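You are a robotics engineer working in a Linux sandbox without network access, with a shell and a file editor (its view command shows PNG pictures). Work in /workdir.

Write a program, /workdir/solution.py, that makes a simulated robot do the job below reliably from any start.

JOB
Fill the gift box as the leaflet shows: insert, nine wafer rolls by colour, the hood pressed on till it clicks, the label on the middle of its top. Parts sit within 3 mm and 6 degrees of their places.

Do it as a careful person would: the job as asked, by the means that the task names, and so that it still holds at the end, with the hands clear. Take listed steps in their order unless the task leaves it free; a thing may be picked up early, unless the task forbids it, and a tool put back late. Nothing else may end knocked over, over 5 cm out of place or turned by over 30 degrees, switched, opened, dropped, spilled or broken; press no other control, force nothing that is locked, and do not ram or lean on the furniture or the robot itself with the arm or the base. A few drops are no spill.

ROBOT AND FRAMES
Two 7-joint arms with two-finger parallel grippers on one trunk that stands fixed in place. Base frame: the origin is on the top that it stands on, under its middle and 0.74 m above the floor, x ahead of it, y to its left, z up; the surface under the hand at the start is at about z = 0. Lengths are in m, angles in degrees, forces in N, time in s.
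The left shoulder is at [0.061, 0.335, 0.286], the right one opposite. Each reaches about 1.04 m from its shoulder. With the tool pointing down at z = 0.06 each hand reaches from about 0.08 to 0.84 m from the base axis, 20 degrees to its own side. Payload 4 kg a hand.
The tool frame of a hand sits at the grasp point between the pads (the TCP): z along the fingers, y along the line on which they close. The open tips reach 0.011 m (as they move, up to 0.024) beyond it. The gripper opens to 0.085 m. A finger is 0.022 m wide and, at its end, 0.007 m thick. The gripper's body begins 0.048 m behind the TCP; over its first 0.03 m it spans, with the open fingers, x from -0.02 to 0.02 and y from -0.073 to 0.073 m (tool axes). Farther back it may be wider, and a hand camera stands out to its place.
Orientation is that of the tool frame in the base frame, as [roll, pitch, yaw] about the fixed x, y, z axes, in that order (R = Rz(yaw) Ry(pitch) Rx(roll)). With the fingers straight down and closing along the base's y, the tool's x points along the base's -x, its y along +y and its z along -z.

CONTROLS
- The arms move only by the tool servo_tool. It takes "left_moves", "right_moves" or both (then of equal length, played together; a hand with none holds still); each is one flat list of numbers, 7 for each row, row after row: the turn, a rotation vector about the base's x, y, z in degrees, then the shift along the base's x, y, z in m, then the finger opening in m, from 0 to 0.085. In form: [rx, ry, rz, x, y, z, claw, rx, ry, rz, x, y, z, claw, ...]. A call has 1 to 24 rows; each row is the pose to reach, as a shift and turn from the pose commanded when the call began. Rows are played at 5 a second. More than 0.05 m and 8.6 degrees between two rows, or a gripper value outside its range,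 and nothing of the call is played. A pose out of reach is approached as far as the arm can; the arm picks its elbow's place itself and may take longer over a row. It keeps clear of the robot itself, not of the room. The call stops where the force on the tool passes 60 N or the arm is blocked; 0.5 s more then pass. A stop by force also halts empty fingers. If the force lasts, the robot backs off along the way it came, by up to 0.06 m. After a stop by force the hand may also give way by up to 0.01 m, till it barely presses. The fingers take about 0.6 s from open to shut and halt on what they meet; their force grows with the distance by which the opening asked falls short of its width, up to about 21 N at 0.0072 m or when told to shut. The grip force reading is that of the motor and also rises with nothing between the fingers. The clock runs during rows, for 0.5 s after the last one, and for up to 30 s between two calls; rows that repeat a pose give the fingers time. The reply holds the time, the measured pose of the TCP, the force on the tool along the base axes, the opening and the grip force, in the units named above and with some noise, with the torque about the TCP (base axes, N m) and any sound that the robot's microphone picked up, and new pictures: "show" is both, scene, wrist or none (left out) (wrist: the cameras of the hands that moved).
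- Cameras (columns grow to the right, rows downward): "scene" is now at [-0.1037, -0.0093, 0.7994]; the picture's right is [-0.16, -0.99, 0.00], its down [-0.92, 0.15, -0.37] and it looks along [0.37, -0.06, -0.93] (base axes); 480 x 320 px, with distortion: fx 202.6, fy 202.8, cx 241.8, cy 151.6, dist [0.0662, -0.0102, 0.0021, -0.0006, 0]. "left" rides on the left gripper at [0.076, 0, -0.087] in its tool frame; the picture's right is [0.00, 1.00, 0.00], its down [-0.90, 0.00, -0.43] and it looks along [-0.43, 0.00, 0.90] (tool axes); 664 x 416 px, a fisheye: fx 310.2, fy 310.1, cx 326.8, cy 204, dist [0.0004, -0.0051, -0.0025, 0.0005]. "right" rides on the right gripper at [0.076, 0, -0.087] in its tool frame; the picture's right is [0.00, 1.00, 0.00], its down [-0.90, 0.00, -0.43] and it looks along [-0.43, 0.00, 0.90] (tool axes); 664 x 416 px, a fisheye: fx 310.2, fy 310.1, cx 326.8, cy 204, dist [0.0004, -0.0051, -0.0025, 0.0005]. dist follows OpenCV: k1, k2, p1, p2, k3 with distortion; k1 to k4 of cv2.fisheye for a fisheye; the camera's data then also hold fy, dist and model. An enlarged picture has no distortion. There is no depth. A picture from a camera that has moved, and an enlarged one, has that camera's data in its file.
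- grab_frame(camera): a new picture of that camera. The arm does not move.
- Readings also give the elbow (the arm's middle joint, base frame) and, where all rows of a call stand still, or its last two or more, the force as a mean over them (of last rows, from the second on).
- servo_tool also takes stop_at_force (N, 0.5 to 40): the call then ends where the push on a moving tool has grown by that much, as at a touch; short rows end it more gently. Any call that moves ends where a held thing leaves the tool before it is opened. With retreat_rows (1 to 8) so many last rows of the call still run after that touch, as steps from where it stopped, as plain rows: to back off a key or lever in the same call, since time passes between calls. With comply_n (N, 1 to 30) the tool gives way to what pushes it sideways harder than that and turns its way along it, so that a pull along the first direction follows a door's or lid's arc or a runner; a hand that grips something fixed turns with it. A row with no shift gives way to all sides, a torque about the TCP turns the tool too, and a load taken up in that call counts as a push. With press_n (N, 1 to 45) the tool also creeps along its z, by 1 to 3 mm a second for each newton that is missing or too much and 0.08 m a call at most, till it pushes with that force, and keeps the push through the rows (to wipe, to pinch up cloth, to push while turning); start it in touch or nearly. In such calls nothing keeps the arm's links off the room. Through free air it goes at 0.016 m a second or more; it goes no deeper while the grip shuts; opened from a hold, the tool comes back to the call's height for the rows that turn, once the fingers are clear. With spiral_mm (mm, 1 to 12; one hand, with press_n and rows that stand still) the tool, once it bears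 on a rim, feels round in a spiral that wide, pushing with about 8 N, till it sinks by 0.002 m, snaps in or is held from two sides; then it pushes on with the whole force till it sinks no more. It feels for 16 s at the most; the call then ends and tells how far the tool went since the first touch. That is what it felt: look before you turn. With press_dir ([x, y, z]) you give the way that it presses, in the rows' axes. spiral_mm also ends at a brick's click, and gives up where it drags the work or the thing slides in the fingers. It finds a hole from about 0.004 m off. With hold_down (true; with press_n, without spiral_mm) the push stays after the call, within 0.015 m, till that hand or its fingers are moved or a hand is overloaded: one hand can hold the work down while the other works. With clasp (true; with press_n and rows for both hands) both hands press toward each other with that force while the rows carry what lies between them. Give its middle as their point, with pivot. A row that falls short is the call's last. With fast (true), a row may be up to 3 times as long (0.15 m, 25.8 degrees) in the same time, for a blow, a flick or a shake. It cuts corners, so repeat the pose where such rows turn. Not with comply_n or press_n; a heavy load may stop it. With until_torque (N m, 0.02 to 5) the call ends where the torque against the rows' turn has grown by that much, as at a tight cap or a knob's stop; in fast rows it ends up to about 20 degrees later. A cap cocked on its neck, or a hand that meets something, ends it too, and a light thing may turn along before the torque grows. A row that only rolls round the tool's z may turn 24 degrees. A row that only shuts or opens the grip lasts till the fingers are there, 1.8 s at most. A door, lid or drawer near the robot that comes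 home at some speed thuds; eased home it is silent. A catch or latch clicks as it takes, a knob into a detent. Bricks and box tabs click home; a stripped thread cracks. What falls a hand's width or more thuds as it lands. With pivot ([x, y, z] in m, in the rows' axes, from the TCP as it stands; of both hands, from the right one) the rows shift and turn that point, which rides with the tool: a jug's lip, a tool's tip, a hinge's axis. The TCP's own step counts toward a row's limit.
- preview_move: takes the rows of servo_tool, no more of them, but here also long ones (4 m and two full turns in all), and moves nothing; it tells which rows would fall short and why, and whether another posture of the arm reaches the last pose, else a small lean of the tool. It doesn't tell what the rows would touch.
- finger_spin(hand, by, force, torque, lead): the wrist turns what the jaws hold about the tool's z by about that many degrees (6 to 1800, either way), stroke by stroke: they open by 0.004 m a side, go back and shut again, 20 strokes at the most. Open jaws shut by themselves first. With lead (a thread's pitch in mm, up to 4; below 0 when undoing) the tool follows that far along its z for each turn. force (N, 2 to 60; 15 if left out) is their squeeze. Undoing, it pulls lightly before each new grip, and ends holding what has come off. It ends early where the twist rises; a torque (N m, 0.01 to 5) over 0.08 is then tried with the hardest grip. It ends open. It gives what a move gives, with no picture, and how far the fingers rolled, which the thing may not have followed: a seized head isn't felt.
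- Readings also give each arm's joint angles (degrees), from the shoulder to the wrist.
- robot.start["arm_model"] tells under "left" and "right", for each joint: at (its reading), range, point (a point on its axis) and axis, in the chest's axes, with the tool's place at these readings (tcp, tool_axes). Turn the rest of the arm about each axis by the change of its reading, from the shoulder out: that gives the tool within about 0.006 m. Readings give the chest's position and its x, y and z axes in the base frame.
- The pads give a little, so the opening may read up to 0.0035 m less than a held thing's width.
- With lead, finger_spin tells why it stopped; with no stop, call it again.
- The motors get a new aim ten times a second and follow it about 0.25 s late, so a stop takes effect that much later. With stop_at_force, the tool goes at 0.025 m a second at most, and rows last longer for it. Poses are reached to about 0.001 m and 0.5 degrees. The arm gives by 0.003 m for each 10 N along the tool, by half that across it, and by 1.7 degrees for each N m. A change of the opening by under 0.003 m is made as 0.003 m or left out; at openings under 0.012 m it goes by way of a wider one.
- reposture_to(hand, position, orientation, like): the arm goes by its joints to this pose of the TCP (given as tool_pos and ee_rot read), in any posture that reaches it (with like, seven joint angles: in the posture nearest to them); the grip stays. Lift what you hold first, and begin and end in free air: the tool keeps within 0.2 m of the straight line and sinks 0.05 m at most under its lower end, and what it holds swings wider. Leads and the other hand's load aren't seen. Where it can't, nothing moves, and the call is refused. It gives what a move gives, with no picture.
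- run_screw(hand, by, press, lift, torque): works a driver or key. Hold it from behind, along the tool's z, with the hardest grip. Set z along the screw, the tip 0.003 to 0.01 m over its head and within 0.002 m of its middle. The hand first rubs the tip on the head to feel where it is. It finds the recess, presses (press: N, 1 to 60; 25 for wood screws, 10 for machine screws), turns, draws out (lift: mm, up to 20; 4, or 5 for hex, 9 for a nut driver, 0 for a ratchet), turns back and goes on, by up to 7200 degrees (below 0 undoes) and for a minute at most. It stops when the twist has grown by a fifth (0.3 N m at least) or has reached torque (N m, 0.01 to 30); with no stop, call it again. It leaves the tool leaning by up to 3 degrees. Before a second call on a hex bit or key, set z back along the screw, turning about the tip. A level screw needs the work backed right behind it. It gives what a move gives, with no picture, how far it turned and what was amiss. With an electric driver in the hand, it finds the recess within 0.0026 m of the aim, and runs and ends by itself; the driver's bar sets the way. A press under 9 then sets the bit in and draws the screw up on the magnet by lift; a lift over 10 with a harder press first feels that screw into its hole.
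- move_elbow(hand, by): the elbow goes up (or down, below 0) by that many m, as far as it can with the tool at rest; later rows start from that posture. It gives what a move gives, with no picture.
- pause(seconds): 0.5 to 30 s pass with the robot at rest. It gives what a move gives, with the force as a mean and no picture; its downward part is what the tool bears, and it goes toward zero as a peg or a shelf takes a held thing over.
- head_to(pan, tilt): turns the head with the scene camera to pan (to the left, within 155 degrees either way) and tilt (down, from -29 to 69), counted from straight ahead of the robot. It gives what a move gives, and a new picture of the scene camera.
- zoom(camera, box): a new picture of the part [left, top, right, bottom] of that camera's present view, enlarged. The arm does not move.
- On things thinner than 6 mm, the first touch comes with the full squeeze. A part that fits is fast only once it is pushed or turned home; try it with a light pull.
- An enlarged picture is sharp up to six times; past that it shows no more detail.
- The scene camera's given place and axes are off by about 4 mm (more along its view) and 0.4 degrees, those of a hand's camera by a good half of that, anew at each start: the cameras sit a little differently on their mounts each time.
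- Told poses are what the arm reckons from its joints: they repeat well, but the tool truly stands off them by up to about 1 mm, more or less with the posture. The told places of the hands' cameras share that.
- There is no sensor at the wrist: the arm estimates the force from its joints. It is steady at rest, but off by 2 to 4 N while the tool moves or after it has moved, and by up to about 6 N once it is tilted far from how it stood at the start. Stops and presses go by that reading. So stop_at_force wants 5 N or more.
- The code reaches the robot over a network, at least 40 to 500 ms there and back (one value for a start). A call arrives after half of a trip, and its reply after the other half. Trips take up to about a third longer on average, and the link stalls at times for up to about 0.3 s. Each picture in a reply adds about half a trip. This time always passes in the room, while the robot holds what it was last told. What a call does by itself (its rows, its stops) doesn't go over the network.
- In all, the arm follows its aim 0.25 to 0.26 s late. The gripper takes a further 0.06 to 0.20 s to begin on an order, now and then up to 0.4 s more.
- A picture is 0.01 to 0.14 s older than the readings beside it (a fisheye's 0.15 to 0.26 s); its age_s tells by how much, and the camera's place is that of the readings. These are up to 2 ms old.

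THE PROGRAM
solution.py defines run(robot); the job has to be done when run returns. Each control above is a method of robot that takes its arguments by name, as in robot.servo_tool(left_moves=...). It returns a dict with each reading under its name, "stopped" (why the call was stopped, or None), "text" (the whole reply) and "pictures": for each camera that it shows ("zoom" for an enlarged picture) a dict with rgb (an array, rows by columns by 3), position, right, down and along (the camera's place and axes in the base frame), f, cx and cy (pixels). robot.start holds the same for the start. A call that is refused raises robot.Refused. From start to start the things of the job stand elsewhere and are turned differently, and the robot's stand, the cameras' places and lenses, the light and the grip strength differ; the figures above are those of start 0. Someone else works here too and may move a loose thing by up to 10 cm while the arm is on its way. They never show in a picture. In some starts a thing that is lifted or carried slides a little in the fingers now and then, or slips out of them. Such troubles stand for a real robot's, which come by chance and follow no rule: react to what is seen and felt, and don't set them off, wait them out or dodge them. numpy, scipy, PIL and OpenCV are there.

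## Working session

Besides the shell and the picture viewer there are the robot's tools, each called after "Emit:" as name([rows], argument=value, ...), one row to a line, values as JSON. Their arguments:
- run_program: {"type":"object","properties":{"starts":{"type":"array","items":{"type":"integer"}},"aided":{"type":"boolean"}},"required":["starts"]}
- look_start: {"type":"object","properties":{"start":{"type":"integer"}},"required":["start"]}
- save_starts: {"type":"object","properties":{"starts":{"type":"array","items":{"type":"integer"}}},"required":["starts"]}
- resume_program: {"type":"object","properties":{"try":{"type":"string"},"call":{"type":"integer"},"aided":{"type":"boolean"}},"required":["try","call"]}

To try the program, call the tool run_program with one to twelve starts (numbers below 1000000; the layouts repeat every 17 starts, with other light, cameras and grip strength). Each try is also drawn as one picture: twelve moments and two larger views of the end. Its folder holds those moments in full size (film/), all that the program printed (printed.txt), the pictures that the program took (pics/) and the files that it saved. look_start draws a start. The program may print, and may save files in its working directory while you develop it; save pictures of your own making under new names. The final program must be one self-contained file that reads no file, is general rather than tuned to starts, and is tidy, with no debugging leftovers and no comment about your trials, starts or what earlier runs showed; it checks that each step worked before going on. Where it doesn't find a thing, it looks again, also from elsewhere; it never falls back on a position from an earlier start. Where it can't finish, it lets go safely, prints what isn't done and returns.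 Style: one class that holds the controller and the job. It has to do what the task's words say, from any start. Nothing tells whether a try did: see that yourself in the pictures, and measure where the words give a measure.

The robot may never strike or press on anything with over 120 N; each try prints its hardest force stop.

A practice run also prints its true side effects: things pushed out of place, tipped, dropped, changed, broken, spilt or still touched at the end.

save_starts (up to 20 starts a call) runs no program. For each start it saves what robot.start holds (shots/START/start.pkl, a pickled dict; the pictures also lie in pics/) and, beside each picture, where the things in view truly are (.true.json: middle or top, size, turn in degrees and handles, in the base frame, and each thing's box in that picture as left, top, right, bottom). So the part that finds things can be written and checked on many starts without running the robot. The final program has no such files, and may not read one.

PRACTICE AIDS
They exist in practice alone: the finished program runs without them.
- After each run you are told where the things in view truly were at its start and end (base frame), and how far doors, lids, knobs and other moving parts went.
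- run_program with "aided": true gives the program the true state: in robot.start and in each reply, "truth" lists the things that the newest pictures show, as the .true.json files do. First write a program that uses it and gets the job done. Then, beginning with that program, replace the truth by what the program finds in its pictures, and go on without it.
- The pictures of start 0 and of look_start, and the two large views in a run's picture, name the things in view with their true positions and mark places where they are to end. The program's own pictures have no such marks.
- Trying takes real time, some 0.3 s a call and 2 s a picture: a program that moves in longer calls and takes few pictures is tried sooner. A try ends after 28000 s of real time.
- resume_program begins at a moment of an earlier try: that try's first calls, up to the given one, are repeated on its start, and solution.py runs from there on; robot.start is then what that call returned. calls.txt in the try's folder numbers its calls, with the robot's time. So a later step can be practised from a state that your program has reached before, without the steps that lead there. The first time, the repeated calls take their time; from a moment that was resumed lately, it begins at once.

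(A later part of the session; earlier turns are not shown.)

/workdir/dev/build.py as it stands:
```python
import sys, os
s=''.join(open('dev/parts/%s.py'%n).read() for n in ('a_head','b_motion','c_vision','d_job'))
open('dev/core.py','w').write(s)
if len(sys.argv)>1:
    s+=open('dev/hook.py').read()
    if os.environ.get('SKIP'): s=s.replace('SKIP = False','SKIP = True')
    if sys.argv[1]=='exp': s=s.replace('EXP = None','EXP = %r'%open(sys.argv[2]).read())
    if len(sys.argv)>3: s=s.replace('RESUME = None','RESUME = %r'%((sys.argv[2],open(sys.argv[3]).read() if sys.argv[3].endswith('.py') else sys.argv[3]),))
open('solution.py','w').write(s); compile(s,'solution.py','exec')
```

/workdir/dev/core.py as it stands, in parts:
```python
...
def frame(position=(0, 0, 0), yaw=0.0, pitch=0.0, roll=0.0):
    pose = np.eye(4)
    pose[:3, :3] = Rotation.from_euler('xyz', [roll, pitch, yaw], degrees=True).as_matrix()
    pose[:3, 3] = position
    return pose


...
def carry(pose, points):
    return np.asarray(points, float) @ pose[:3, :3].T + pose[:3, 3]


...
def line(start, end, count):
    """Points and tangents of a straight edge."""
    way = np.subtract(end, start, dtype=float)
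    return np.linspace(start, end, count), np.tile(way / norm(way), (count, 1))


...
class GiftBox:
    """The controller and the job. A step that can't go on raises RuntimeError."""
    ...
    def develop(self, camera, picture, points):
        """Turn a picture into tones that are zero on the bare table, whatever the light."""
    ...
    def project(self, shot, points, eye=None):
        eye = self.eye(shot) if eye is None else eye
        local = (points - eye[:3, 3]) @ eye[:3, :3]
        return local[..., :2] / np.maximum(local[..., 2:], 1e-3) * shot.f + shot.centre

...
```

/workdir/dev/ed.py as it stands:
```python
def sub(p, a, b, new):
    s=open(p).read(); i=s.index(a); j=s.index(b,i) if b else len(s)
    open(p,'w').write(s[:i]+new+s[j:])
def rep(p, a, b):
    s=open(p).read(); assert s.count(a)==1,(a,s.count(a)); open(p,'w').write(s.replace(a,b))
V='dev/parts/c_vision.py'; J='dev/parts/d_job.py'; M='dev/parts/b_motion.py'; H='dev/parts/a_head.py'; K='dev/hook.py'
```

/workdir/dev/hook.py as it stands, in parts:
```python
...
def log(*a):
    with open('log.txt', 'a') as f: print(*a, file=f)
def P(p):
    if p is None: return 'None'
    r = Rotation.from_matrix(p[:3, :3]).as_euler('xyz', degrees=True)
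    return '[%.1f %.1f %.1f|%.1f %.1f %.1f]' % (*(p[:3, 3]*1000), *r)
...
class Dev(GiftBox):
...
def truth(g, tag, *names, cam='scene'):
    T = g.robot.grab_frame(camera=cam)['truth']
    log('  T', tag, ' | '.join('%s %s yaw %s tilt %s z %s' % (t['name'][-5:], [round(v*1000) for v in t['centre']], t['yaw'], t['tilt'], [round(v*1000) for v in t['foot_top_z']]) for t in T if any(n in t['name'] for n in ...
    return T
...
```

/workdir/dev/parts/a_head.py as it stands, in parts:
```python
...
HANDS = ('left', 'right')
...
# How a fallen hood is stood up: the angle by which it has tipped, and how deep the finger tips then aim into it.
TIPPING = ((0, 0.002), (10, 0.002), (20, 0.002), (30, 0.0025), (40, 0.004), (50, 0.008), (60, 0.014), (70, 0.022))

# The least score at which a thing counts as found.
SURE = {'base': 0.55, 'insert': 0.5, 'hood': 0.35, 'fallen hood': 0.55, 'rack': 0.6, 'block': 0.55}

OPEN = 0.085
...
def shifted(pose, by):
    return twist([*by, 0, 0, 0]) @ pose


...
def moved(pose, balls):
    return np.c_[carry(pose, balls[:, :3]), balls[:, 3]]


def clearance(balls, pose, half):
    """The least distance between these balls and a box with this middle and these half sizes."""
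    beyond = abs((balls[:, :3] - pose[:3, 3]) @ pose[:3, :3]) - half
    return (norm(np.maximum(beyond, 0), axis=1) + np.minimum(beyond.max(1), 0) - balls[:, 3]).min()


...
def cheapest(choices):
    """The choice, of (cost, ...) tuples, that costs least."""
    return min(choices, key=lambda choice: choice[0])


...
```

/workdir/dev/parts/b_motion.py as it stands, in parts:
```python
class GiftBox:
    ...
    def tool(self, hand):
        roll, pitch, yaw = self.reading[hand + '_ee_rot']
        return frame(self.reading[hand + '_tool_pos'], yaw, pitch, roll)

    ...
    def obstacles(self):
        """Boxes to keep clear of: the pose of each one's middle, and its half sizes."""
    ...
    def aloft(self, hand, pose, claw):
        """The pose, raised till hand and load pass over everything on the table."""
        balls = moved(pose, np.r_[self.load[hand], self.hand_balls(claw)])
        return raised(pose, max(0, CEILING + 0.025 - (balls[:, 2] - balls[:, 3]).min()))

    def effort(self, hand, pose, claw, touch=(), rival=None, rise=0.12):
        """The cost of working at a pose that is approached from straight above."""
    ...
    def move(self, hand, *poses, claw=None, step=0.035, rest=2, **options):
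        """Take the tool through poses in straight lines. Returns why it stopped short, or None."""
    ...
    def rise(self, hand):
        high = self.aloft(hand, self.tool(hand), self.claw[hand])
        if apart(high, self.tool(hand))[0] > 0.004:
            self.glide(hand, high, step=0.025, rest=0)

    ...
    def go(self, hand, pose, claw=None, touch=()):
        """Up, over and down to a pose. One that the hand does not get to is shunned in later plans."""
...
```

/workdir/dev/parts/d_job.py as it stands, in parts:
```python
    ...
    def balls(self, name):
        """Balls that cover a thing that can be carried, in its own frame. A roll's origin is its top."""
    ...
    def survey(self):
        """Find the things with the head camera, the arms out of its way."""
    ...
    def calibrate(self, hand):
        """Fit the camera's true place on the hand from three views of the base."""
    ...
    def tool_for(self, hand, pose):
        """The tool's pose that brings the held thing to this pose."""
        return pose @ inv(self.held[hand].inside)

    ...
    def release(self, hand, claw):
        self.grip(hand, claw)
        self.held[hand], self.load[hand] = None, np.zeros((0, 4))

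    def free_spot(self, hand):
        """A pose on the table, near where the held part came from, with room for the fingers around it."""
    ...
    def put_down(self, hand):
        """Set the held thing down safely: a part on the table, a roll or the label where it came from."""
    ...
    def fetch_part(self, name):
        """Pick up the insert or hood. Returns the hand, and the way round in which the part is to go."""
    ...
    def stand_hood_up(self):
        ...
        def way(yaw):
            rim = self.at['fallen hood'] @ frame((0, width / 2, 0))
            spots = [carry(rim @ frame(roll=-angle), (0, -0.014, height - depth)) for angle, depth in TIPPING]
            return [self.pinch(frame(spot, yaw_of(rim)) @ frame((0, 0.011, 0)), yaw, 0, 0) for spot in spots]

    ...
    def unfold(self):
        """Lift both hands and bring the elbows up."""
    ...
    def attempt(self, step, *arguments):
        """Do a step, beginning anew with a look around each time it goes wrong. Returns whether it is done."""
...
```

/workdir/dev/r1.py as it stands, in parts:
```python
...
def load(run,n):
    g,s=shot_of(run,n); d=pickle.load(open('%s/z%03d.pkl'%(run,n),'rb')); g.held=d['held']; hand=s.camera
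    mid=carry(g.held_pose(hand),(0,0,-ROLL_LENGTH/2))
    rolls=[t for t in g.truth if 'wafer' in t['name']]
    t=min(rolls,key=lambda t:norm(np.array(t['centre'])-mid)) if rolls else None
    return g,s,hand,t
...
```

```bash
cd /workdir && cat > dev/e13.py <<'EOF'
g.aim={h:g.tool(h)[:3,3] for h in HANDS}; g.claw={h:min(g.reading[h+'_finger_gap'],OPEN) for h in HANDS}
g.homes['hood']=g.at.pop('hood')
g.survey(); log(list(g.at))
_m=Dev.move
def mv(s,h,*p,**k):
    if len(p)==len(TIPPING):
        for q in p:
            r=_m(s,h,q,**k); truth(s,'','hood')
            if r: break
        return r
    return _m(s,h,*p,**k)
if os.environ.get('X'): Dev.move=mv
for name,step in (('hood',g.place_hood),('pressing the hood',g.press_hood)):
    ok=g.attempt(step); log(name,ok); g.done.append(name)
    if not ok: break
truth(g,'end','hood','box','insert')
EOF
python dev/build.py dev /workdir/runs/054_start2003/s269_place_hood.pkl dev/e13.py
```

```text
(no output)
```

Emit:
resume_program(try="053_start2003", call=285, aided=true)

```text
start 2003: the program ran to its end; ended at 737 s after 150 calls; force stops 0; side effects: none; picture: runs/065_start2003/film.png
truly, at the start (base frame, m): gift box base middle [0.32, 0.041, 0.01], turned -10.0 degrees; holed insert middle [0.243, 0.205, 0.015], turned -96.0 degrees; pink wafer roll middle [0.261, -0.17, 0.048], turned -89.0 degrees; pink wafer roll middle [0.262, -0.222, 0.048], turned -89.0 degrees; pink wafer roll middle [0.262, -0.274, 0.048], turned -89.0 degrees; pink wafer roll middle [0.311, -0.169, 0.048], turned -89.0 degrees; chocolate wafer roll middle [0.312, -0.221, 0.048], turned -89.0 degrees; chocolate wafer roll middle [0.312, -0.273, 0.048], turned -89.0 degrees; green wafer roll middle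 [0.361, -0.169, 0.048], turned -89.0 degrees; green wafer roll middle [0.362, -0.221, 0.048], turned -89.0 degrees; green wafer roll middle [0.362, -0.273, 0.048], turned -89.0 degrees; gift label middle [0.433, 0.047, 0.046], turned -91.0 degrees; clear hood middle [0.356, 0.249, 0.043], turned -93.0 degrees; leaflet middle [0.608, -0.006, 0.133], turned -91.0 degrees; label block middle [0.459, 0.046, 0.023], turned -91.0 degrees; roll rack middle [0.312, -0.221, 0.015], turned -89.0 degrees
truly, at the end (base frame, m): gift box base middle [0.321, 0.04, 0.01], turned -10.0 degrees; holed insert middle [0.321, 0.04, 0.019], turned -10.0 degrees; pink wafer roll middle [0.307, 0.054, 0.047], turned -68.0 degrees; pink wafer roll middle [0.382, 0.017, 0.047], turned -69.0 degrees; pink wafer roll middle [0.255, 0.038, 0.047], turned -55.0 degrees; pink wafer roll middle [0.339, 0.049, 0.047], turned -69.0 degrees; chocolate wafer roll middle [0.287, 0.033, 0.047], turned -55.0 degrees; chocolate wafer roll middle [0.35, 0.022, 0.047], turned -55.0 degrees; green wafer roll middle [0.37, 0.043, 0.047], turned -69.0 degrees; green wafer roll middle [0.319, 0.027, 0.047], turned -55.0 degrees; green wafer roll middle [0.276, 0.06, 0.047], turned -39.0 degrees; gift label middle [0.433, 0.047, 0.046], turned -91.0 degrees; clear hood middle [0.259, 0.296, 0.03], turned -167.0 degrees; tea towel middle [0.274, 0.569, 0.023], its own corners [[0.337, 0.671, 0.034], [0.222, 0.653, 0.001], [0.267, 0.522, 0.058], [0.371, 0.506, 0.005]], 26% lying open; roll rack middle [0.312, -0.221, 0.015], turned -89.0 degrees
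Trouble: the hood still lies on its side.
Trouble: the hood still lies on its side.
Trouble: the hood still lies on its side.
Trouble: the hood still lies on its side.
Trouble: the hood still lies on its side.
```

```bash
cd /workdir && grep -v ' z[0-9]* search' runs/065_start2003/log.txt | cut -c1-230 | head -40; grep 'search fallen' runs/065_start2003/log.txt | cut -c1-100 | head -12; ls runs | tail -12
```

```text
> survey #269 []
['base', 'rack', 'block', 'leaflet', 'insert', 'fallen hood']
  #278 528s ser r [320.0, -340.0, 349.9] [179.7, 0.0, 0.0] F [-0.2, 2.0, 0.5] g 85.3 0.1   
  #279 532s rep r [276.4, 294.2, 189.2] [179.9, -0.2, 70.7] F [0.4, 2.6, 0.2] g 85.3 0.0 [70, 55, -1, 39, 1, 85, 0]  
  #280 534s ser r [277.7, 293.7, 189.9] [-179.8, 0.4, 70.7] F [0.5, 3.4, -0.9] g 85.3 0.1   
       err [0.6 0.1 -0.1|-0.3 0.3 -0.1]
  #282 535s ser r [277.6, 293.7, 189.9] [-179.8, 0.4, 70.7] F [0.6, 3.5, -0.9] g 0.0 25.4   
  #283 538s rep r [272.7, 252.4, 150.1] [180.0, 0.0, 105.2] F [-0.5, 0.8, 0.5] g 0.0 25.2 [68, 49, -2, 58, 1, 71, 34]  
  #284 539s ser r [272.3, 252.0, 101.9] [-180.0, 0.1, 104.6] F [2.0, 0.0, 0.6] g 0.0 24.8   
       err [-0.2 -0.5 -0.1|-0.1 -0.0 -0.4]
  #285 545s ser r [283.6, 213.1, 73.5] [-180.0, 0.0, 105.2] F [1.7, 0.7, -1.1] g 0.0 24.7 {'stop_at_force': 25}  
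  #286 548s ser r [284.1, 208.8, 50.5] [179.9, 0.0, 105.2] F [0.1, 2.1, 1.1] g 0.0 24.8 {'stop_at_force': 25}  
       err [-0.1 -0.4 0.3|0.0 -0.1 0.2]
  #287 550s ser r [290.5, 184.7, 50.9] [179.9, -0.1, 105.2] F [0.1, 2.3, 0.2] g 0.0 24.9 {'stop_at_force': 7}  
       err [-0.1 0.0 0.4|0.1 0.0 0.0]
> survey #287 []
  #288 552s ser r [290.3, 184.4, 150.5] [179.9, -0.1, 105.2] F [1.1, 1.7, -0.6] g 0.0 25.1   
       err [-0.2 -0.3 0.3|0.0 0.0 -0.0]
  #289 556s rep r [320.1, -339.9, 350.1] [-180.0, 0.0, 0.1] F [0.6, 1.0, 0.9] g 0.0 24.8 [-1, -7, 1, 105, 0, 81, 2]  
  #290 557s ser r [320.1, -340.0, 350.1] [-179.9, 0.0, 0.1] F [0.3, 0.5, 0.6] g 0.0 24.8   
       err [0.1 0.0 0.1|0.1 0.0 0.1]
> let_go #298 []
  #299 564s ser r [320.1, -340.0, 350.0] [-179.9, 0.0, 0.1] F [0.2, 0.4, 0.6] g 12.1 0.0   
> survey #299 []
  #308 571s ser r [320.1, -340.0, 349.9] [-179.9, 0.0, 0.1] F [0.3, 0.5, 0.6] g 84.9 0.1   
  #309 576s rep r [276.6, 293.3, 189.8] [179.9, -0.2, 70.7] F [1.2, 0.9, 0.3] g 84.9 0.1 [70, 55, -2, 39, 2, 84, 0]  
  #310 577s ser r [276.9, 293.0, 190.1] [-179.8, 0.1, 70.7] F [0.9, 1.2, 1.1] g 84.9 0.0   
       err [-0.0 0.1 0.1|-0.0 0.2 -0.1]
  #312 578s ser r [276.9, 292.9, 190.0] [-179.8, 0.1, 70.7] F [0.8, 1.1, 1.0] g 0.0 23.2   
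  #313 581s rep r [272.5, 251.6, 150.7] [180.0, 0.1, 104.8] F [0.5, 1.3, 1.8] g 0.0 22.9 [69, 49, -1, 58, 1, 71, 34]  
  #314 583s ser r [272.7, 252.1, 101.7] [-180.0, 0.1, 105.3] F [-0.8, 0.1, 0.3] g 0.0 23.3   
       err [0.3 0.3 -0.3|-0.1 -0.0 0.3]
  #315 588s ser r [282.6, 212.3, 73.5] [179.9, -0.1, 104.8] F [0.0, 1.4, 1.2] g 0.0 23.7 {'stop_at_force': 25}  
  #316 591s ser r [283.7, 208.2, 50.2] [179.9, -0.1, 104.8] F [1.5, 1.8, 0.1] g 0.0 23.2 {'stop_at_force': 25}  
       err [-0.4 -0.2 0.0|0.1 -0.1 -0.2]
  #317 594s ser r [289.8, 184.1, 50.3] [179.9, -0.1, 104.8] F [0.3, 3.4, 0.1] g 0.0 22.8 {'stop_at_force': 7}  
       err [-0.4 0.0 0.1|-0.0 0.0 0.0]
> survey #317 []
  #318 595s ser r [289.3, 183.7, 151.0] [179.9, -0.2, 104.8] F [-0.4, 1.4, 0.5] g 0.0 22.8   
       err [-0.5 -0.4 0.8|0.1 0.0 0.0]
  z271 search fallen hood 0.78 [278.5 294.0 0.0|0.0 0.0 -165.0]
  z275 search fallen hood 0.83 [277.1 293.6 0.0|0.0 0.0 -165.0]
  z281 search fallen hood 0.78 [262.2 291.2 0.0|0.0 0.0 -165.0]
  z292 search fallen hood 0.79 [275.5 292.5 0.0|0.0 0.0 -165.0]
  z296 search fallen hood 0.85 [276.9 292.9 0.0|0.0 0.0 -165.0]
  z301 search fallen hood 0.79 [275.5 292.5 0.0|0.0 0.0 -165.0]
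  z305 search fallen hood 0.85 [276.9 292.9 0.0|0.0 0.0 -165.0]
  z311 search fallen hood 0.79 [262.1 290.5 0.0|0.0 0.0 -165.0]
  z322 search fallen hood 0.73 [275.5 292.5 0.0|0.0 0.0 -165.0]
  z326 search fallen hood 0.79 [275.5 292.5 0.0|0.0 0.0 -164.0]
  z331 search fallen hood 0.73 [275.5 292.5 0.0|0.0 0.0 -165.0]
  z335 search fallen hood 0.79 [275.5 292.5 0.0|0.0 0.0 -164.0]
054_start2005
055_start2005
056_start2005
057_start2005
058_start2005
059_start2005
060_start2005
061_start2005
062_start2003
063_start2003
064_start2003
065_start2003
```

```bash
cd /workdir && grep -v 'search' runs/064_start2003/log.txt | cut -c1-200 | head -40; python - <<'EOF'
import sys,pickle,numpy as np,cv2
sys.path.insert(0,'dev')
from core import *
d=pickle.load(open('runs/065_start2003/z281.pkl','rb'))
im=cv2.imread('runs/065_start2003/z281.png')
g=GiftBox.__new__(GiftBox); g.trim=d['trim']; g.mount=d['mount']; g.reading=d['reading']; g.table_tone=d['tone']
shot=g.develop('right',{**d['pic'],'rgb':im[...,::-1]},np.zeros((2,3)))
for pose,col in ((frame((.2622,.2912,0),-165),(255,0,255)),(frame((.259,.296,0),-167),(0,255,0))):
    c=np.array(list(product((-.0865,.0865),(-.043,.043),(0,.06))))
    uv=g.project(shot,carry(pose,c))
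    for i in range(8):
        for j in range(i):
            if (c[i]!=c[j]).sum()==1: cv2.line(im,tuple(int(v) for v in uv[i]),tuple(int(v) for v in uv[j]),col,1)
cv2.imwrite('/tmp/a.png',im); print(im.shape)
EOF
```

```text
  T   hood [262, 292, 30] yaw -165.0 tilt 90 z [0, 60]
[273.1 250.5 0.0|0.0 0.0 -165.0]
[(inf, 'left', 90), (inf, 'left', -90), (np.float64(28.22879994415834), 'right', 90), (np.float64(28.230067472828697), 'right', -90)]
  #271 523s ser r [320.0, -340.0, 350.0] [179.7, 0.0, -0.1] F [-0.1, 2.0, 0.6] g 50.5 0.0   
  #272 527s rep r [271.8, 255.6, 147.2] [-180.0, -0.1, 105.0] F [0.8, 0.0, 0.7] g 50.5 0.0 [69, 50, -2, 57, 1, 71, 33]  
  #273 528s ser r [271.8, 254.8, 97.1] [-180.0, -0.1, 104.9] F [0.7, -0.5, 1.2] g 50.5 0.1   
       err [-0.0 -0.5 -0.2|0.1 0.0 -0.1]
  #274 531s ser r [271.8, 255.4, 80.7] [-180.0, 0.2, 104.9] F [1.5, -1.5, 5.8] g 50.8 0.7   
       err [-0.0 0.1 3.4|-0.2 -0.1 -0.1]
  #275 534s ser r [276.9, 238.0, 82.5] [180.0, -0.2, 105.0] F [0.1, 2.1, 8.3] g 50.8 1.3   
       err [-0.2 2.3 3.2|0.2 0.1 0.0]
  T (10, 20)  hood [264, 281, 41] yaw -165.0 tilt 73 z [0, 82]
  #277 536s ser r [281.4, 224.4, 79.8] [-179.9, -0.3, 105.1] F [1.6, -1.5, 12.8] g 47.7 2.3   
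       err [1.7 -1.5 2.1|0.3 0.2 0.1]
  T (30,)  hood [269, 273, 48] yaw -164.0 tilt 58 z [0, 96]
  #279 538s ser r [280.9, 216.0, 65.6] [-180.0, 0.5, 105.2] F [-0.1, 1.4, -0.4] g 49.6 0.1  STOP stopped in row 4 (right hand): the held thing left the tool; the commanded pose is now the measured one
       err [-1.3 -0.6 -8.7|-0.5 -0.1 0.2]
  T (40,)  hood [269, 261, 51] yaw -162.0 tilt 21 z [0, 102]
  #281 539s ser r [284.2, 208.2, 68.9] [179.9, 0.0, 105.2] F [1.0, 0.1, 0.1] g 49.6 0.0   
       err [-0.3 0.2 -0.4|0.0 -0.1 0.2]
  T (50,)  hood [272, 249, 43] yaw -165.0 tilt 0 z [0, 86]
  #283 541s ser r [286.0, 202.2, 65.1] [179.9, 0.0, 104.7] F [0.5, 0.8, 0.4] g 49.6 0.0   
       err [0.0 -0.3 0.1|0.0 -0.1 -0.3]
  T (57,)  hood [272, 249, 43] yaw -165.0 tilt 0 z [0, 86]
  #285 543s ser r [287.2, 197.3, 59.9] [-179.8, -0.1, 105.1] F [0.1, 1.5, -0.1] g 49.6 0.0   
       err [-0.1 -0.3 -0.0|0.0 0.2 0.1]
  T (64,)  hood [272, 249, 43] yaw -165.0 tilt 0 z [0, 86]
  #287 544s ser r [288.9, 192.7, 53.9] [-179.8, -0.1, 105.1] F [0.8, 1.0, -1.0] g 49.6 0.0   
       err [0.3 -0.0 0.5|0.0 0.2 0.1]
  T (72,)  hood [272, 249, 43] yaw -165.0 tilt 0 z [0, 86]
  #289 546s ser r [296.7, 163.5, 53.4] [179.7, 0.1, 105.1] F [1.5, 2.8, -0.6] g 49.6 0.0   
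       err [0.3 -0.2 -0.0|-0.0 -0.3 0.1]
  #290 548s ser r [296.3, 162.8, 147.1] [179.7, 0.1, 105.1] F [1.1, -0.4, 0.2] g 49.6 0.2   
       err [-0.4 -0.7 -0.0|0.0 0.0 -0.0]
  T end  hood [272, 249, 43] yaw -165.0 tilt 0 z [0, 86]
(664, 664, 3)
```

View /tmp/a.png

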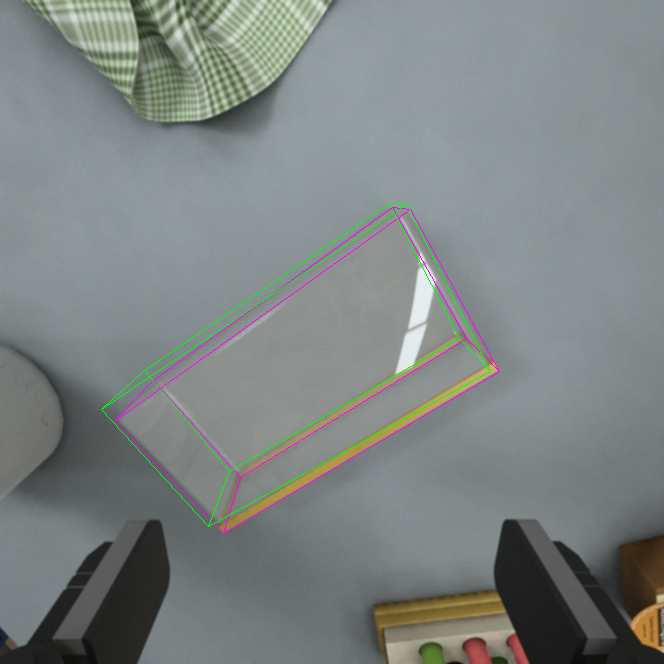

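```bash
cd /workdir && cat > /tmp/ed2.py <<'EOF'
exec(open('dev/ed.py').read())
sub(H,"TIPPING = ","\n\n# The least","TIPPING = ((0, 0.004), (10, 0.004), (20, 0.004), (30, 0.004), (40, 0.005), (50, 0.008), (60, 0.014), (70, 0.022))")
rep(J,"(0, -0.014, height - depth)","(0, -0.016, height - depth)")
EOF
python /tmp/ed2.py; sed -i "s/if os.environ.get('X'): Dev.move=mv/Dev.move=mv/" dev/e13.py; python dev/build.py dev /workdir/runs/054_start2003/s269_place_hood.pkl dev/e13.py
```

```text
(no output)
```

Emit:
resume_program(try="053_start2003", call=285, aided=true)

```text
start 2003: the program ran to its end; ended at 623 s after 74 calls; force stops 0; side effects: none; picture: runs/066_start2003/film.png
truly, at the start (base frame, m): gift box base middle [0.32, 0.041, 0.01], turned -10.0 degrees; holed insert middle [0.243, 0.205, 0.015], turned -96.0 degrees; pink wafer roll middle [0.261, -0.17, 0.048], turned -89.0 degrees; pink wafer roll middle [0.262, -0.222, 0.048], turned -89.0 degrees; pink wafer roll middle [0.262, -0.274, 0.048], turned -89.0 degrees; pink wafer roll middle [0.311, -0.169, 0.048], turned -89.0 degrees; chocolate wafer roll middle [0.312, -0.221, 0.048], turned -89.0 degrees; chocolate wafer roll middle [0.312, -0.273, 0.048], turned -89.0 degrees; green wafer roll middle [0.361, -0.169, 0.048], turned -89.0 degrees; green wafer roll middle [0.362, -0.221, 0.048], turned -89.0 degrees; green wafer roll middle [0.362, -0.273, 0.048], turned -89.0 degrees; gift label middle [0.433, 0.047, 0.046], turned -91.0 degrees; clear hood middle [0.356, 0.249, 0.043], turned -93.0 degrees; leaflet middle [0.608, -0.006, 0.133], turned -91.0 degrees; label block middle [0.459, 0.046, 0.023], turned -91.0 degrees; roll rack middle [0.312,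 -0.221, 0.015], turned -89.0 degrees
truly, at the end (base frame, m): gift box base middle [0.318, 0.04, 0.01], turned -9.0 degrees; holed insert middle [0.317, 0.04, 0.019], turned -9.0 degrees; pink wafer roll middle [0.304, 0.053, 0.047], turned -67.0 degrees; pink wafer roll middle [0.379, 0.017, 0.047], turned -69.0 degrees; pink wafer roll middle [0.252, 0.038, 0.047], turned -55.0 degrees; pink wafer roll middle [0.335, 0.049, 0.047], turned -69.0 degrees; chocolate wafer roll middle [0.283, 0.032, 0.047], turned -55.0 degrees; chocolate wafer roll middle [0.347, 0.022, 0.047], turned -55.0 degrees; green wafer roll middle [0.367, 0.042, 0.047], turned -69.0 degrees; green wafer roll middle [0.315, 0.027, 0.047], turned -55.0 degrees; green wafer roll middle [0.272, 0.06, 0.047], turned -39.0 degrees; gift label middle [0.434, 0.047, 0.046], turned -91.0 degrees; clear hood middle [0.318, 0.04, 0.053], turned 171.0 degrees; label block middle [0.46, 0.046, 0.023], turned -91.0 degrees; roll rack middle [0.312, -0.221, 0.015], turned -89.0 degrees; leaflet middle [0.608, -0.006, 0.133], turned -91.0 degrees
```

```bash
cd /workdir && grep -v -e ' z[0-9]* search' -e ' err ' runs/066_start2003/log.txt | cut -c1-170 | sed -n 8,34p;  tail -3 runs/066_start2003/log.txt | cut -c1-250
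```

```text
  #284 540s ser r [271.9, 253.9, 99.6] [-180.0, 0.0, 105.0] F [1.8, 0.9, 1.1] g 0.0 25.0   
  #285 542s ser r [272.1, 255.0, 83.8] [179.9, -0.1, 105.0] F [0.8, 0.4, 7.2] g 0.0 20.8 {'stop_at_force': 25}  
  T   hood [262, 292, 30] yaw -165.0 tilt 90 z [0, 60]
  #287 544s ser r [274.0, 247.2, 84.7] [179.8, -0.6, 105.1] F [0.7, 2.7, 7.8] g 0.0 20.8 {'stop_at_force': 25}  
  T   hood [263, 288, 35] yaw -165.0 tilt 83 z [0, 70]
  #289 546s ser r [277.7, 235.1, 84.9] [-179.9, 0.0, 104.9] F [0.3, 0.8, 13.6] g 0.0 21.0 {'stop_at_force': 25}  
  T   hood [265, 280, 43] yaw -165.0 tilt 71 z [0, 85]
  #291 549s ser r [281.2, 223.3, 82.4] [-179.9, 0.3, 105.0] F [0.6, -4.7, 16.9] g 0.0 20.9 {'stop_at_force': 25}  
  T   hood [268, 271, 48] yaw -165.0 tilt 59 z [0, 96]
  #293 550s ser r [280.8, 216.1, 65.1] [180.0, 0.3, 104.9] F [1.0, 1.8, 0.6] g 0.0 25.3 {'stop_at_force': 25}  
  T   hood [268, 259, 50] yaw -164.0 tilt 16 z [0, 100]
  #295 552s ser r [283.8, 210.5, 69.6] [180.0, 0.2, 104.9] F [1.1, 1.4, 0.4] g 0.0 24.8 {'stop_at_force': 25}  
  T   hood [270, 251, 43] yaw -165.0 tilt 0 z [0, 86]
  #297 554s ser r [284.0, 207.9, 60.2] [180.0, 0.2, 104.9] F [0.5, 2.3, 1.2] g 0.0 25.5 {'stop_at_force': 25}  
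  T   hood [270, 251, 43] yaw -165.0 tilt 0 z [0, 86]
  #299 556s ser r [284.1, 209.2, 51.8] [179.9, -0.2, 105.4] F [0.7, 0.0, 0.6] g 0.0 24.8 {'stop_at_force': 25}  
  T   hood [270, 251, 43] yaw -165.0 tilt 0 z [0, 86]
  #301 559s ser r [289.9, 184.5, 52.5] [179.9, -0.3, 105.4] F [-0.2, 1.1, 0.2] g 0.0 25.4 {'stop_at_force': 7}  
> survey #301 []
  #302 560s ser r [289.5, 183.9, 150.1] [179.9, -0.2, 105.4] F [0.6, 1.6, 0.3] g 0.0 24.8   
  #303 564s rep r [319.2, -339.9, 349.8] [179.9, -0.1, 0.2] F [0.9, 1.8, -1.0] g 0.0 24.9 [-2, -7, 0, 105, 0, 81, 2]  
  #304 565s ser r [319.6, -339.7, 349.7] [179.8, -0.1, -0.2] F [0.8, 1.9, -0.9] g 0.0 24.5   
> place_hood #313 []
> fetch_part #313 ['hood']
> plan_part #313 ['hood']
< plan_part ['right', '[0.0 0.0 77.0|180.0 0.0 -0.0]', 180]
  #314 573s ser r [319.6, -340.0, 349.7] [-179.7, -0.1, -0.2] F [0.6, 1.3, -0.3] g 85.3 0.1   
       err [-0.6 -0.7 -0.6|-0.0 0.3 -0.2]
pressing the hood True
  T end  base [318, 40, 10] yaw -9.0 tilt 0 z [0, 20] | nsert [317, 40, 19] yaw -9.0 tilt 0 z [4, 34] |  hood [318, 40, 53] yaw 171.0 tilt 0 z [10, 96]
```

```bash
cd /workdir && cat > dev/e14.py <<'EOF'
g.unfold(); g.survey()
for h in HANDS: g.calibrate(h)
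h,_=g.fetch_part('hood'); claw=g.claw[h]
spot=g.free_spot(h)
things=[b for n,b in g.obstacles().items() if n!='table']
ch=[]
for dx in np.arange(-.12,.121,.03):
  for dy in np.arange(-.12,.121,.03):
    for turn in (0,180,30,210,-30,150):
      s=shifted(spot,(dx,dy,0))@frame(yaw=turn)
      fall=s@frame((0,.03+.043,0))
      room=min(clearance(moved(p,g.balls(n)),*b) for b in things for p,n in ((s,'hood'),(fall,'fallen hood')))
      if room>.02 and .15<fall[0,3]<.48 and abs(fall[1,3])<.42:
        tp=s@frame((0,.03,.002),roll=-42)@frame((0,-.03,0))@frame(yaw=-turn if turn in (0,180) else (0 if turn in (30,-30) else -180))
        ch.append((g.effort(h,g.tool_for(h,tp),claw,('table',))+200*np.hypot(dx,dy)+.1*abs(turn%180),tp))
c,tp=cheapest(ch); log('cost',c,P(tp))
t=g.tool_for(h,tp)
g.go(h,g.aloft(h,t,claw)); g.move(h,t,step=.01); g.release(h,OPEN)
g.move(h,t@frame((0,0,-.06)),step=.01); g.rise(h); truth(g,'toppled','hood')
def step():
    g.put_down(g.fetch_part('hood')[0])
g.survey(); log(list(g.at))
log('RESULT',g.attempt(step)); truth(g,'end','hood')
EOF
python dev/build.py exp dev/e14.py
```

```text
(no output)
```

Emit:
run_program(starts=[1,5,8,12], aided=true)

```text
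start 1: the program ran to its end; ended at 358 s after 216 calls; force stops 0; side effects: none; picture: runs/067_start1/film.png
truly, at the start (base frame, m): gift box base middle [0.293, -0.139, 0.01], turned 40.0 degrees; holed insert middle [0.23, 0.103, 0.015], turned -94.0 degrees; pink wafer roll middle [0.265, -0.268, 0.048], turned -90.0 degrees; pink wafer roll middle [0.265, -0.32, 0.048], turned -90.0 degrees; pink wafer roll middle [0.265, -0.372, 0.048], turned -90.0 degrees; pink wafer roll middle [0.315, -0.268, 0.048], turned -90.0 degrees; chocolate wafer roll middle [0.315, -0.32, 0.048], turned -90.0 degrees; chocolate wafer roll middle [0.315, -0.372, 0.048], turned -90.0 degrees; green wafer roll middle [0.365, -0.268, 0.048], turned -90.0 degrees; green wafer roll middle [0.365, -0.32, 0.048], turned -90.0 degrees; green wafer roll middle [0.365, -0.372, 0.048], turned -90.0 degrees; gift label middle [0.42, -0.031, 0.046], turned -89.0 degrees; clear hood middle [0.376, 0.118, 0.043], turned -70.0 degrees; label block middle [0.446, -0.031, 0.023], turned -89.0 degrees; leaflet middle [0.632, -0.025, 0.133], turned -90.0 degrees; roll rack middle [0.315, -0.32, 0.015], turned -90.0 degrees
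truly, at the end (base frame, m): gift box base middle [0.293, -0.139, 0.01], turned 40.0 degrees; holed insert middle [0.23, 0.103, 0.015], turned -94.0 degrees; pink wafer roll middle [0.265, -0.268, 0.048], turned -90.0 degrees; pink wafer roll middle [0.265, -0.32, 0.048], turned -90.0 degrees; pink wafer roll middle [0.265, -0.372, 0.048], turned -90.0 degrees; pink wafer roll middle [0.315, -0.268, 0.048], turned -90.0 degrees; chocolate wafer roll middle [0.315, -0.32, 0.048], turned -90.0 degrees; chocolate wafer roll middle [0.315, -0.372, 0.048], turned -90.0 degrees; green wafer roll middle [0.365, -0.268, 0.048], turned -90.0 degrees; green wafer roll middle [0.365, -0.32, 0.048], turned -90.0 degrees; green wafer roll middle [0.365, -0.372, 0.048], turned -90.0 degrees; gift label middle [0.42, -0.031, 0.046], turned -89.0 degrees; clear hood middle [0.346, 0.125, 0.03], turned -69.0 degrees; tea towel middle [0.274, 0.469, 0.023], its own corners [[0.337, 0.571, 0.034], [0.222, 0.553, 0.001], [0.267, 0.422, 0.058], [0.371, 0.406, 0.005]], 26% lying open; roll rack middle [0.315, -0.32, 0.015], turned -90.0 degrees
Trouble: the hood still lies on its side.
Trouble: the hood still lies on its side.
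Trouble: the hood still lies on its side.
Trouble: the hood still lies on its side.
Trouble: the hood still lies on its side.

start 5: the program ran to its end; ended at 349 s after 221 calls; force stops 0; side effects: none; picture: runs/067_start5/film.png
truly, at the start (base frame, m): gift box base middle [0.265, 0.066, 0.01], turned -173.0 degrees; holed insert middle [0.194, 0.294, 0.015], turned -105.0 degrees; pink wafer roll middle [0.215, -0.068, 0.048], turned -90.0 degrees; pink wafer roll middle [0.215, -0.12, 0.048], turned -90.0 degrees; pink wafer roll middle [0.215, -0.172, 0.048], turned -90.0 degrees; pink wafer roll middle [0.265, -0.068, 0.048], turned -90.0 degrees; chocolate wafer roll middle [0.265, -0.12, 0.048], turned -90.0 degrees; chocolate wafer roll middle [0.265, -0.172, 0.048], turned -90.0 degrees; green wafer roll middle [0.315, -0.068, 0.048], turned -90.0 degrees; green wafer roll middle [0.315, -0.12, 0.048], turned -90.0 degrees; green wafer roll middle [0.315, -0.172, 0.048], turned -90.0 degrees; gift label middle [0.382, 0.156, 0.046], turned -95.0 degrees; clear hood middle [0.336, 0.305, 0.043], turned 132.0 degrees; label block middle [0.408, 0.154, 0.023], turned -95.0 degrees; leaflet middle [0.562, 0.038, 0.133], turned -92.0 degrees; roll rack middle [0.265, -0.12, 0.015], turned -90.0 degrees
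truly, at the end (base frame, m): gift box base middle [0.265, 0.066, 0.01], turned -173.0 degrees; holed insert middle [0.194, 0.294, 0.015], turned -105.0 degrees; pink wafer roll middle [0.215, -0.068, 0.048], turned -90.0 degrees; pink wafer roll middle [0.215, -0.12, 0.048], turned -90.0 degrees; pink wafer roll middle [0.215, -0.172, 0.048], turned -90.0 degrees; pink wafer roll middle [0.265, -0.068, 0.048], turned -90.0 degrees; chocolate wafer roll middle [0.265, -0.12, 0.048], turned -90.0 degrees; chocolate wafer roll middle [0.265, -0.172, 0.048], turned -90.0 degrees; green wafer roll middle [0.315, -0.068, 0.048], turned -90.0 degrees; green wafer roll middle [0.315, -0.12, 0.048], turned -90.0 degrees; green wafer roll middle [0.315, -0.172, 0.048], turned -90.0 degrees; gift label middle [0.382, 0.156, 0.046], turned -95.0 degrees; clear hood middle [0.344, 0.312, 0.03], turned 156.0 degrees; tea towel middle [0.224, 0.67, 0.023], its own corners [[0.286, 0.771, 0.034], [0.172, 0.753, 0.001], [0.217, 0.622, 0.058], [0.32, 0.606, 0.005]], 26% lying open; roll rack middle [0.265, -0.12, 0.015], turned -90.0 degrees
Trouble: the hood still lies on its side.
Trouble: the hood still lies on its side.
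Trouble: the hood still lies on its side.
Trouble: the hood still lies on its side.
Trouble: the hood still lies on its side.

start 8: the program ran to its end; ended at 270 s after 129 calls; force stops 0; side effects: none; picture: runs/067_start8/film.png
truly, at the start (base frame, m): gift box base middle [0.241, 0.013, 0.01], turned 17.0 degrees; holed insert middle [0.204, 0.194, 0.015], turned 99.0 degrees; pink wafer roll middle [0.21, -0.166, 0.048], turned -94.0 degrees; pink wafer roll middle [0.206, -0.217, 0.048], turned -94.0 degrees; pink wafer roll middle [0.202, -0.269, 0.048], turned -94.0 degrees; pink wafer roll middle [0.26, -0.169, 0.048], turned -94.0 degrees; chocolate wafer roll middle [0.256, -0.221, 0.048], turned -94.0 degrees; chocolate wafer roll middle [0.252, -0.273, 0.048], turned -94.0 degrees; green wafer roll middle [0.31, -0.173, 0.048], turned -94.0 degrees; green wafer roll middle [0.306, -0.225, 0.048], turned -94.0 degrees; green wafer roll middle [0.302, -0.277, 0.048], turned -94.0 degrees; gift label middle [0.402, 0.039, 0.046], turned -85.0 degrees; clear hood middle [0.336, 0.245, 0.043], turned -88.0 degrees; leaflet middle [0.586, -0.023, 0.133], turned -90.0 degrees; label block middle [0.428, 0.041, 0.023], turned -85.0 degrees; roll rack middle [0.256, -0.221, 0.015], turned -94.0 degrees
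truly, at the end (base frame, m): gift box base middle [0.241, 0.013, 0.01], turned 17.0 degrees; holed insert middle [0.204, 0.194, 0.015], turned 99.0 degrees; pink wafer roll middle [0.21, -0.166, 0.048], turned -94.0 degrees; pink wafer roll middle [0.206, -0.217, 0.048], turned -94.0 degrees; pink wafer roll middle [0.202, -0.269, 0.048], turned -94.0 degrees; pink wafer roll middle [0.26, -0.169, 0.048], turned -94.0 degrees; chocolate wafer roll middle [0.256, -0.221, 0.048], turned -94.0 degrees; chocolate wafer roll middle [0.252, -0.273, 0.048], turned -94.0 degrees; green wafer roll middle [0.31, -0.173, 0.048], turned -94.0 degrees; green wafer roll middle [0.306, -0.225, 0.048], turned -94.0 degrees; green wafer roll middle [0.302, -0.277, 0.048], turned -94.0 degrees; gift label middle [0.402, 0.039, 0.046], turned -85.0 degrees; clear hood middle [0.394, 0.282, 0.03], turned -57.0 degrees; tea towel middle [0.224, 0.57, 0.023], its own corners [[0.286, 0.671, 0.034], [0.172, 0.653, 0.001], [0.217, 0.522, 0.058], [0.32, 0.506, 0.005]], 26% lying open; roll rack middle [0.256, -0.221, 0.015], turned -94.0 degrees
Trouble: the hood still lies on its side.
Trouble: the right arm does not reach.
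Trouble: the right arm does not reach.
Trouble: the right arm does not reach.
Trouble: the right arm does not reach.

start 12: the program ran to its end; ended at 422 s after 218 calls; force stops 0; side effects: none; picture: runs/067_start12/film.png
truly, at the start (base frame, m): gift box base middle [0.241, 0.054, 0.01], turned 10.0 degrees; holed insert middle [0.18, 0.302, 0.015], turned -87.0 degrees; pink wafer roll middle [0.215, -0.068, 0.048], turned -90.0 degrees; pink wafer roll middle [0.215, -0.12, 0.048], turned -90.0 degrees; pink wafer roll middle [0.215, -0.172, 0.048], turned -90.0 degrees; pink wafer roll middle [0.265, -0.068, 0.048], turned -90.0 degrees; chocolate wafer roll middle [0.265, -0.12, 0.048], turned -90.0 degrees; chocolate wafer roll middle [0.265, -0.172, 0.048], turned -90.0 degrees; green wafer roll middle [0.315, -0.068, 0.048], turned -90.0 degrees; green wafer roll middle [0.315, -0.12, 0.048], turned -90.0 degrees; green wafer roll middle [0.315, -0.172, 0.048], turned -90.0 degrees; gift label middle [0.387, 0.157, 0.046], turned -103.0 degrees; clear hood middle [0.334, 0.293, 0.043], turned -36.0 degrees; leaflet middle [0.585, 0.195, 0.133], turned -88.0 degrees; label block middle [0.412, 0.151, 0.023], turned -103.0 degrees; roll rack middle [0.265, -0.12, 0.015], turned -90.0 degrees
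truly, at the end (base frame, m): gift box base middle [0.241, 0.054, 0.01], turned 10.0 degrees; holed insert middle [0.18, 0.302, 0.015], turned -87.0 degrees; pink wafer roll middle [0.215, -0.068, 0.048], turned -90.0 degrees; pink wafer roll middle [0.215, -0.12, 0.048], turned -90.0 degrees; pink wafer roll middle [0.215, -0.172, 0.048], turned -90.0 degrees; pink wafer roll middle [0.265, -0.068, 0.048], turned -90.0 degrees; chocolate wafer roll middle [0.265, -0.12, 0.048], turned -90.0 degrees; chocolate wafer roll middle [0.265, -0.172, 0.048], turned -90.0 degrees; green wafer roll middle [0.315, -0.068, 0.048], turned -90.0 degrees; green wafer roll middle [0.315, -0.12, 0.048], turned -90.0 degrees; green wafer roll middle [0.315, -0.172, 0.048], turned -90.0 degrees; gift label middle [0.387, 0.157, 0.046], turned -103.0 degrees; clear hood middle [0.349, 0.467, 0.03], turned -11.0 degrees; tea towel middle [0.224, 0.67, 0.023], its own corners [[0.286, 0.771, 0.034], [0.172, 0.753, 0.001], [0.217, 0.622, 0.058], [0.32, 0.606, 0.005]], 26% lying open; roll rack middle [0.265, -0.12, 0.015], turned -90.0 degrees
Trouble: the hood still lies on its side.
Trouble: the hood still lies on its side.
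Trouble: the hood still lies on its side.
Trouble: the hood still lies on its side.
Trouble: the hood still lies on its side.
```

```bash
cd /workdir && for d in runs/067_*; do echo $d; grep -e '^  T' -e RESULT -e '^cost' -e 'search fallen' -e Error -e '^!' -e "at_force': 25" $d/log.txt | cut -c1-150 | head -22; done
```

```text
runs/067_start1
cost 9.511969247841462 [418.9 149.9 22.1|-42.0 0.0 109.8]
  T toppled  hood [368, 133, 30] yaw -70.0 tilt 90 z [0, 60]
  z59 search fallen hood 0.64 [373.0 136.5 0.0|0.0 0.0 -69.0]
  z64 search fallen hood 0.75 [373.0 136.5 0.0|0.0 0.0 -70.0]
  z69 search fallen hood 0.79 [368.4 131.6 0.0|0.0 0.0 -70.0]
  #73 171s ser l [442.4, 158.2, 74.3] [-179.8, 0.4, 19.8] F [1.2, -0.3, 0.3] g 0.0 17.0 {'stop_at_force': 25}  
  #74 174s ser l [447.5, 160.8, 52.2] [-179.9, 0.2, 19.8] F [0.9, -0.4, 0.0] g 0.0 17.2 {'stop_at_force': 25}  
  z80 search fallen hood 0.62 [368.5 139.5 0.0|0.0 0.0 -75.0]
  z85 search fallen hood 0.75 [367.7 142.4 0.0|0.0 0.0 -76.0]
  z90 search fallen hood 0.62 [368.5 138.0 0.0|0.0 0.0 -75.0]
  z95 search fallen hood 0.76 [367.7 140.9 0.0|0.0 0.0 -76.0]
  z101 search fallen hood 0.71 [362.3 138.0 0.0|0.0 0.0 -76.0]
  #105 213s ser l [442.7, 157.1, 78.7] [179.5, -0.7, 14.2] F [3.4, 1.7, 8.6] g 0.0 11.1 {'stop_at_force': 25}  
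  #106 216s ser l [443.7, 158.1, 52.0] [179.8, -0.2, 14.1] F [-0.3, -0.5, 1.2] g 0.0 16.3 {'stop_at_force': 25}  
  z112 search fallen hood 0.65 [361.0 138.0 0.0|0.0 0.0 -75.0]
  z117 search fallen hood 0.76 [361.0 138.0 0.0|0.0 0.0 -74.0]
  z122 search fallen hood 0.65 [361.0 138.0 0.0|0.0 0.0 -75.0]
  z127 search fallen hood 0.76 [361.4 136.6 0.0|0.0 0.0 -74.0]
  z133 search fallen hood 0.76 [356.0 133.5 0.0|0.0 0.0 -74.0]
  #137 256s ser l [431.4, 155.1, 74.6] [180.0, 0.0, 15.8] F [0.1, 0.3, 1.8] g 0.0 15.3 {'stop_at_force': 25}  
  #138 259s ser l [436.6, 156.9, 51.6] [-180.0, 0.0, 15.7] F [1.3, 0.5, 0.5] g 0.0 15.3 {'stop_at_force': 25}  
  z144 search fallen hood 0.65 [356.5 136.5 0.0|0.0 0.0 -72.0]
runs/067_start12
cost 4.347065926324223 [355.1 335.6 22.1|42.0 -0.0 174.2]
  T toppled  hood [360, 389, 30] yaw -6.0 tilt 90 z [0, 60]
  z61 search fallen hood 0.91 [368.5 399.0 0.0|0.0 0.0 174.0]
  z66 search fallen hood 0.92 [368.5 399.0 0.0|0.0 0.0 175.0]
  z71 search fallen hood 0.76 [360.1 389.2 0.0|0.0 0.0 175.0]
  #75 188s ser l [353.2, 310.6, 74.3] [-179.8, 0.0, 85.2] F [0.3, 0.5, 0.7] g 0.0 25.2 {'stop_at_force': 25}  
  #76 191s ser l [352.6, 304.8, 52.3] [-179.9, 0.0, 85.2] F [-0.4, 0.0, 0.6] g 0.0 25.7 {'stop_at_force': 25}  
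  z82 search fallen hood 0.89 [346.0 457.5 0.0|0.0 0.0 174.0]
  z87 search fallen hood 0.90 [347.5 457.3 0.0|0.0 0.0 175.0]
  z92 search fallen hood 0.89 [346.0 457.5 0.0|0.0 0.0 174.0]
  z97 search fallen hood 0.90 [347.5 457.3 0.0|0.0 0.0 175.0]
  z103 search fallen hood 0.80 [340.6 447.4 0.0|0.0 0.0 175.0]
  #107 242s ser l [333.3, 366.7, 79.2] [180.0, -0.2, 84.7] F [-3.3, -5.2, 14.4] g 0.0 21.1 {'stop_at_force': 25}  
  #108 245s ser l [333.7, 363.8, 52.0] [-179.9, -0.2, 84.7] F [-1.1, 0.0, 0.7] g 0.0 25.0 {'stop_at_force': 25}  
  z114 search fallen hood 0.86 [349.0 463.5 0.0|0.0 0.0 174.0]
  z119 search fallen hood 0.90 [349.0 463.5 0.0|0.0 0.0 173.0]
  z124 search fallen hood 0.85 [349.0 463.5 0.0|0.0 0.0 174.0]
  z129 search fallen hood 0.90 [350.5 463.3 0.0|0.0 0.0 173.0]
  z135 search fallen hood 0.81 [344.6 452.0 0.0|0.0 0.0 173.0]
  #139 294s ser l [334.7, 373.6, 73.9] [-179.7, -0.1, 83.1] F [-1.2, 0.8, 0.4] g 0.0 25.2 {'stop_at_force': 25}  
  #140 297s ser l [334.3, 368.2, 52.3] [-179.7, -0.1, 83.2] F [0.0, 0.2, 0.9] g 0.0 24.8 {'stop_at_force': 25}  
  z146 search fallen hood 0.88 [355.0 466.5 0.0|0.0 0.0 171.0]
runs/067_start5
cost 5.3543996925511586 [378.7 375.9 22.1|-42.0 0.0 162.2]
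  T toppled  hood [359, 322, 30] yaw 162.0 tilt 90 z [0, 60]
  z64 search fallen hood 0.67 [356.5 322.5 0.0|0.0 0.0 -18.0]
  z69 search fallen hood 0.72 [356.5 322.5 0.0|0.0 0.0 -18.0]
  z74 search fallen hood 0.59 [359.8 323.0 0.0|0.0 0.0 -18.0]
  #78 175s ser l [384.5, 397.6, 74.7] [180.0, -0.1, 72.3] F [-2.6, -0.9, 2.3] g 0.0 23.4 {'stop_at_force': 25}  
  #79 178s ser l [385.6, 403.7, 51.9] [180.0, -0.1, 72.3] F [-1.4, -1.1, 2.3] g 0.0 23.4 {'stop_at_force': 25}  
  z85 search fallen hood 0.64 [350.5 322.5 0.0|0.0 0.0 -24.0]
  z90 search fallen hood 0.72 [351.9 321.9 0.0|0.0 0.0 -23.0]
  z95 search fallen hood 0.63 [350.5 322.5 0.0|0.0 0.0 -24.0]
  z100 search fallen hood 0.72 [351.9 321.9 0.0|0.0 0.0 -23.0]
  z106 search fallen hood 0.70 [355.2 322.1 0.0|0.0 0.0 -23.0]
  #110 215s ser l [386.0, 394.2, 74.7] [-179.8, -0.1, 66.8] F [-2.6, -1.2, 0.7] g 0.0 22.9 {'stop_at_force': 25}  
  #111 218s ser l [388.1, 400.2, 52.4] [-179.8, -0.1, 66.8] F [-2.1, -0.2, 1.4] g 0.0 22.7 {'stop_at_force': 25}  
  z117 search fallen hood 0.64 [347.5 322.5 0.0|0.0 0.0 -27.0]
  z122 search fallen hood 0.72 [348.8 321.8 0.0|0.0 0.0 -27.0]
  z127 search fallen hood 0.64 [347.5 322.5 0.0|0.0 0.0 -27.0]
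  z132 search fallen hood 0.72 [348.8 321.8 0.0|0.0 0.0 -27.0]
  z138 search fallen hood 0.75 [350.9 322.5 0.0|0.0 0.0 -27.0]
  #142 254s ser l [386.5, 392.5, 74.8] [-179.8, -0.1, 63.2] F [-2.0, -0.7, 1.7] g 0.0 22.2 {'stop_at_force': 25}  
  #143 257s ser l [388.9, 398.1, 51.8] [-179.8, -0.1, 63.2] F [-1.2, -2.1, 1.2] g 0.0 22.7 {'stop_at_force': 25}  
  z149 search fallen hood 0.60 [346.0 319.5 0.0|0.0 0.0 -27.0]
runs/067_start8
cost 3.902186918485022 [342.5 248.9 22.1|42.0 0.0 122.0]
  T toppled  hood [389, 279, 30] yaw -58.0 tilt 90 z [0, 60]
  z61 search fallen hood 0.78 [392.5 277.5 0.0|0.0 0.0 123.0]
  z66 search fallen hood 0.84 [393.3 276.2 0.0|0.0 0.0 122.0]
  z72 search fallen hood 0.76 [388.4 278.5 0.0|0.0 0.0 122.0]
  #76 202s ser r [321.4, 236.5, 80.1] [-179.9, 0.1, -147.9] F [-2.2, -3.2, 6.9] g 0.0 10.6 {'stop_at_force': 25}  
  #77 206s ser r [316.9, 233.5, 52.3] [-179.8, -0.1, -147.8] F [-0.5, 0.8, -0.6] g 0.0 16.2 {'stop_at_force': 25}  
  z83 search fallen hood 0.81 [398.5 279.0 0.0|0.0 0.0 123.0]
  z88 search fallen hood 0.84 [397.7 280.3 0.0|0.0 0.0 123.0]
  z93 search fallen hood 0.81 [398.5 279.0 0.0|0.0 0.0 123.0]
  z98 search fallen hood 0.84 [397.7 280.3 0.0|0.0 0.0 123.0]
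  z103 search fallen hood 0.81 [398.5 279.0 0.0|0.0 0.0 123.0]
  z108 search fallen hood 0.84 [397.7 280.3 0.0|0.0 0.0 123.0]
  z112 search fallen hood 0.81 [398.5 279.0 0.0|0.0 0.0 123.0]
  z117 search fallen hood 0.84 [397.7 280.3 0.0|0.0 0.0 123.0]
  z121 search fallen hood 0.81 [398.5 279.0 0.0|0.0 0.0 123.0]
  z126 search fallen hood 0.84 [397.7 280.3 0.0|0.0 0.0 123.0]
RESULT False
  T end  hood [394, 282, 30] yaw -57.0 tilt 90 z [0, 60]
```

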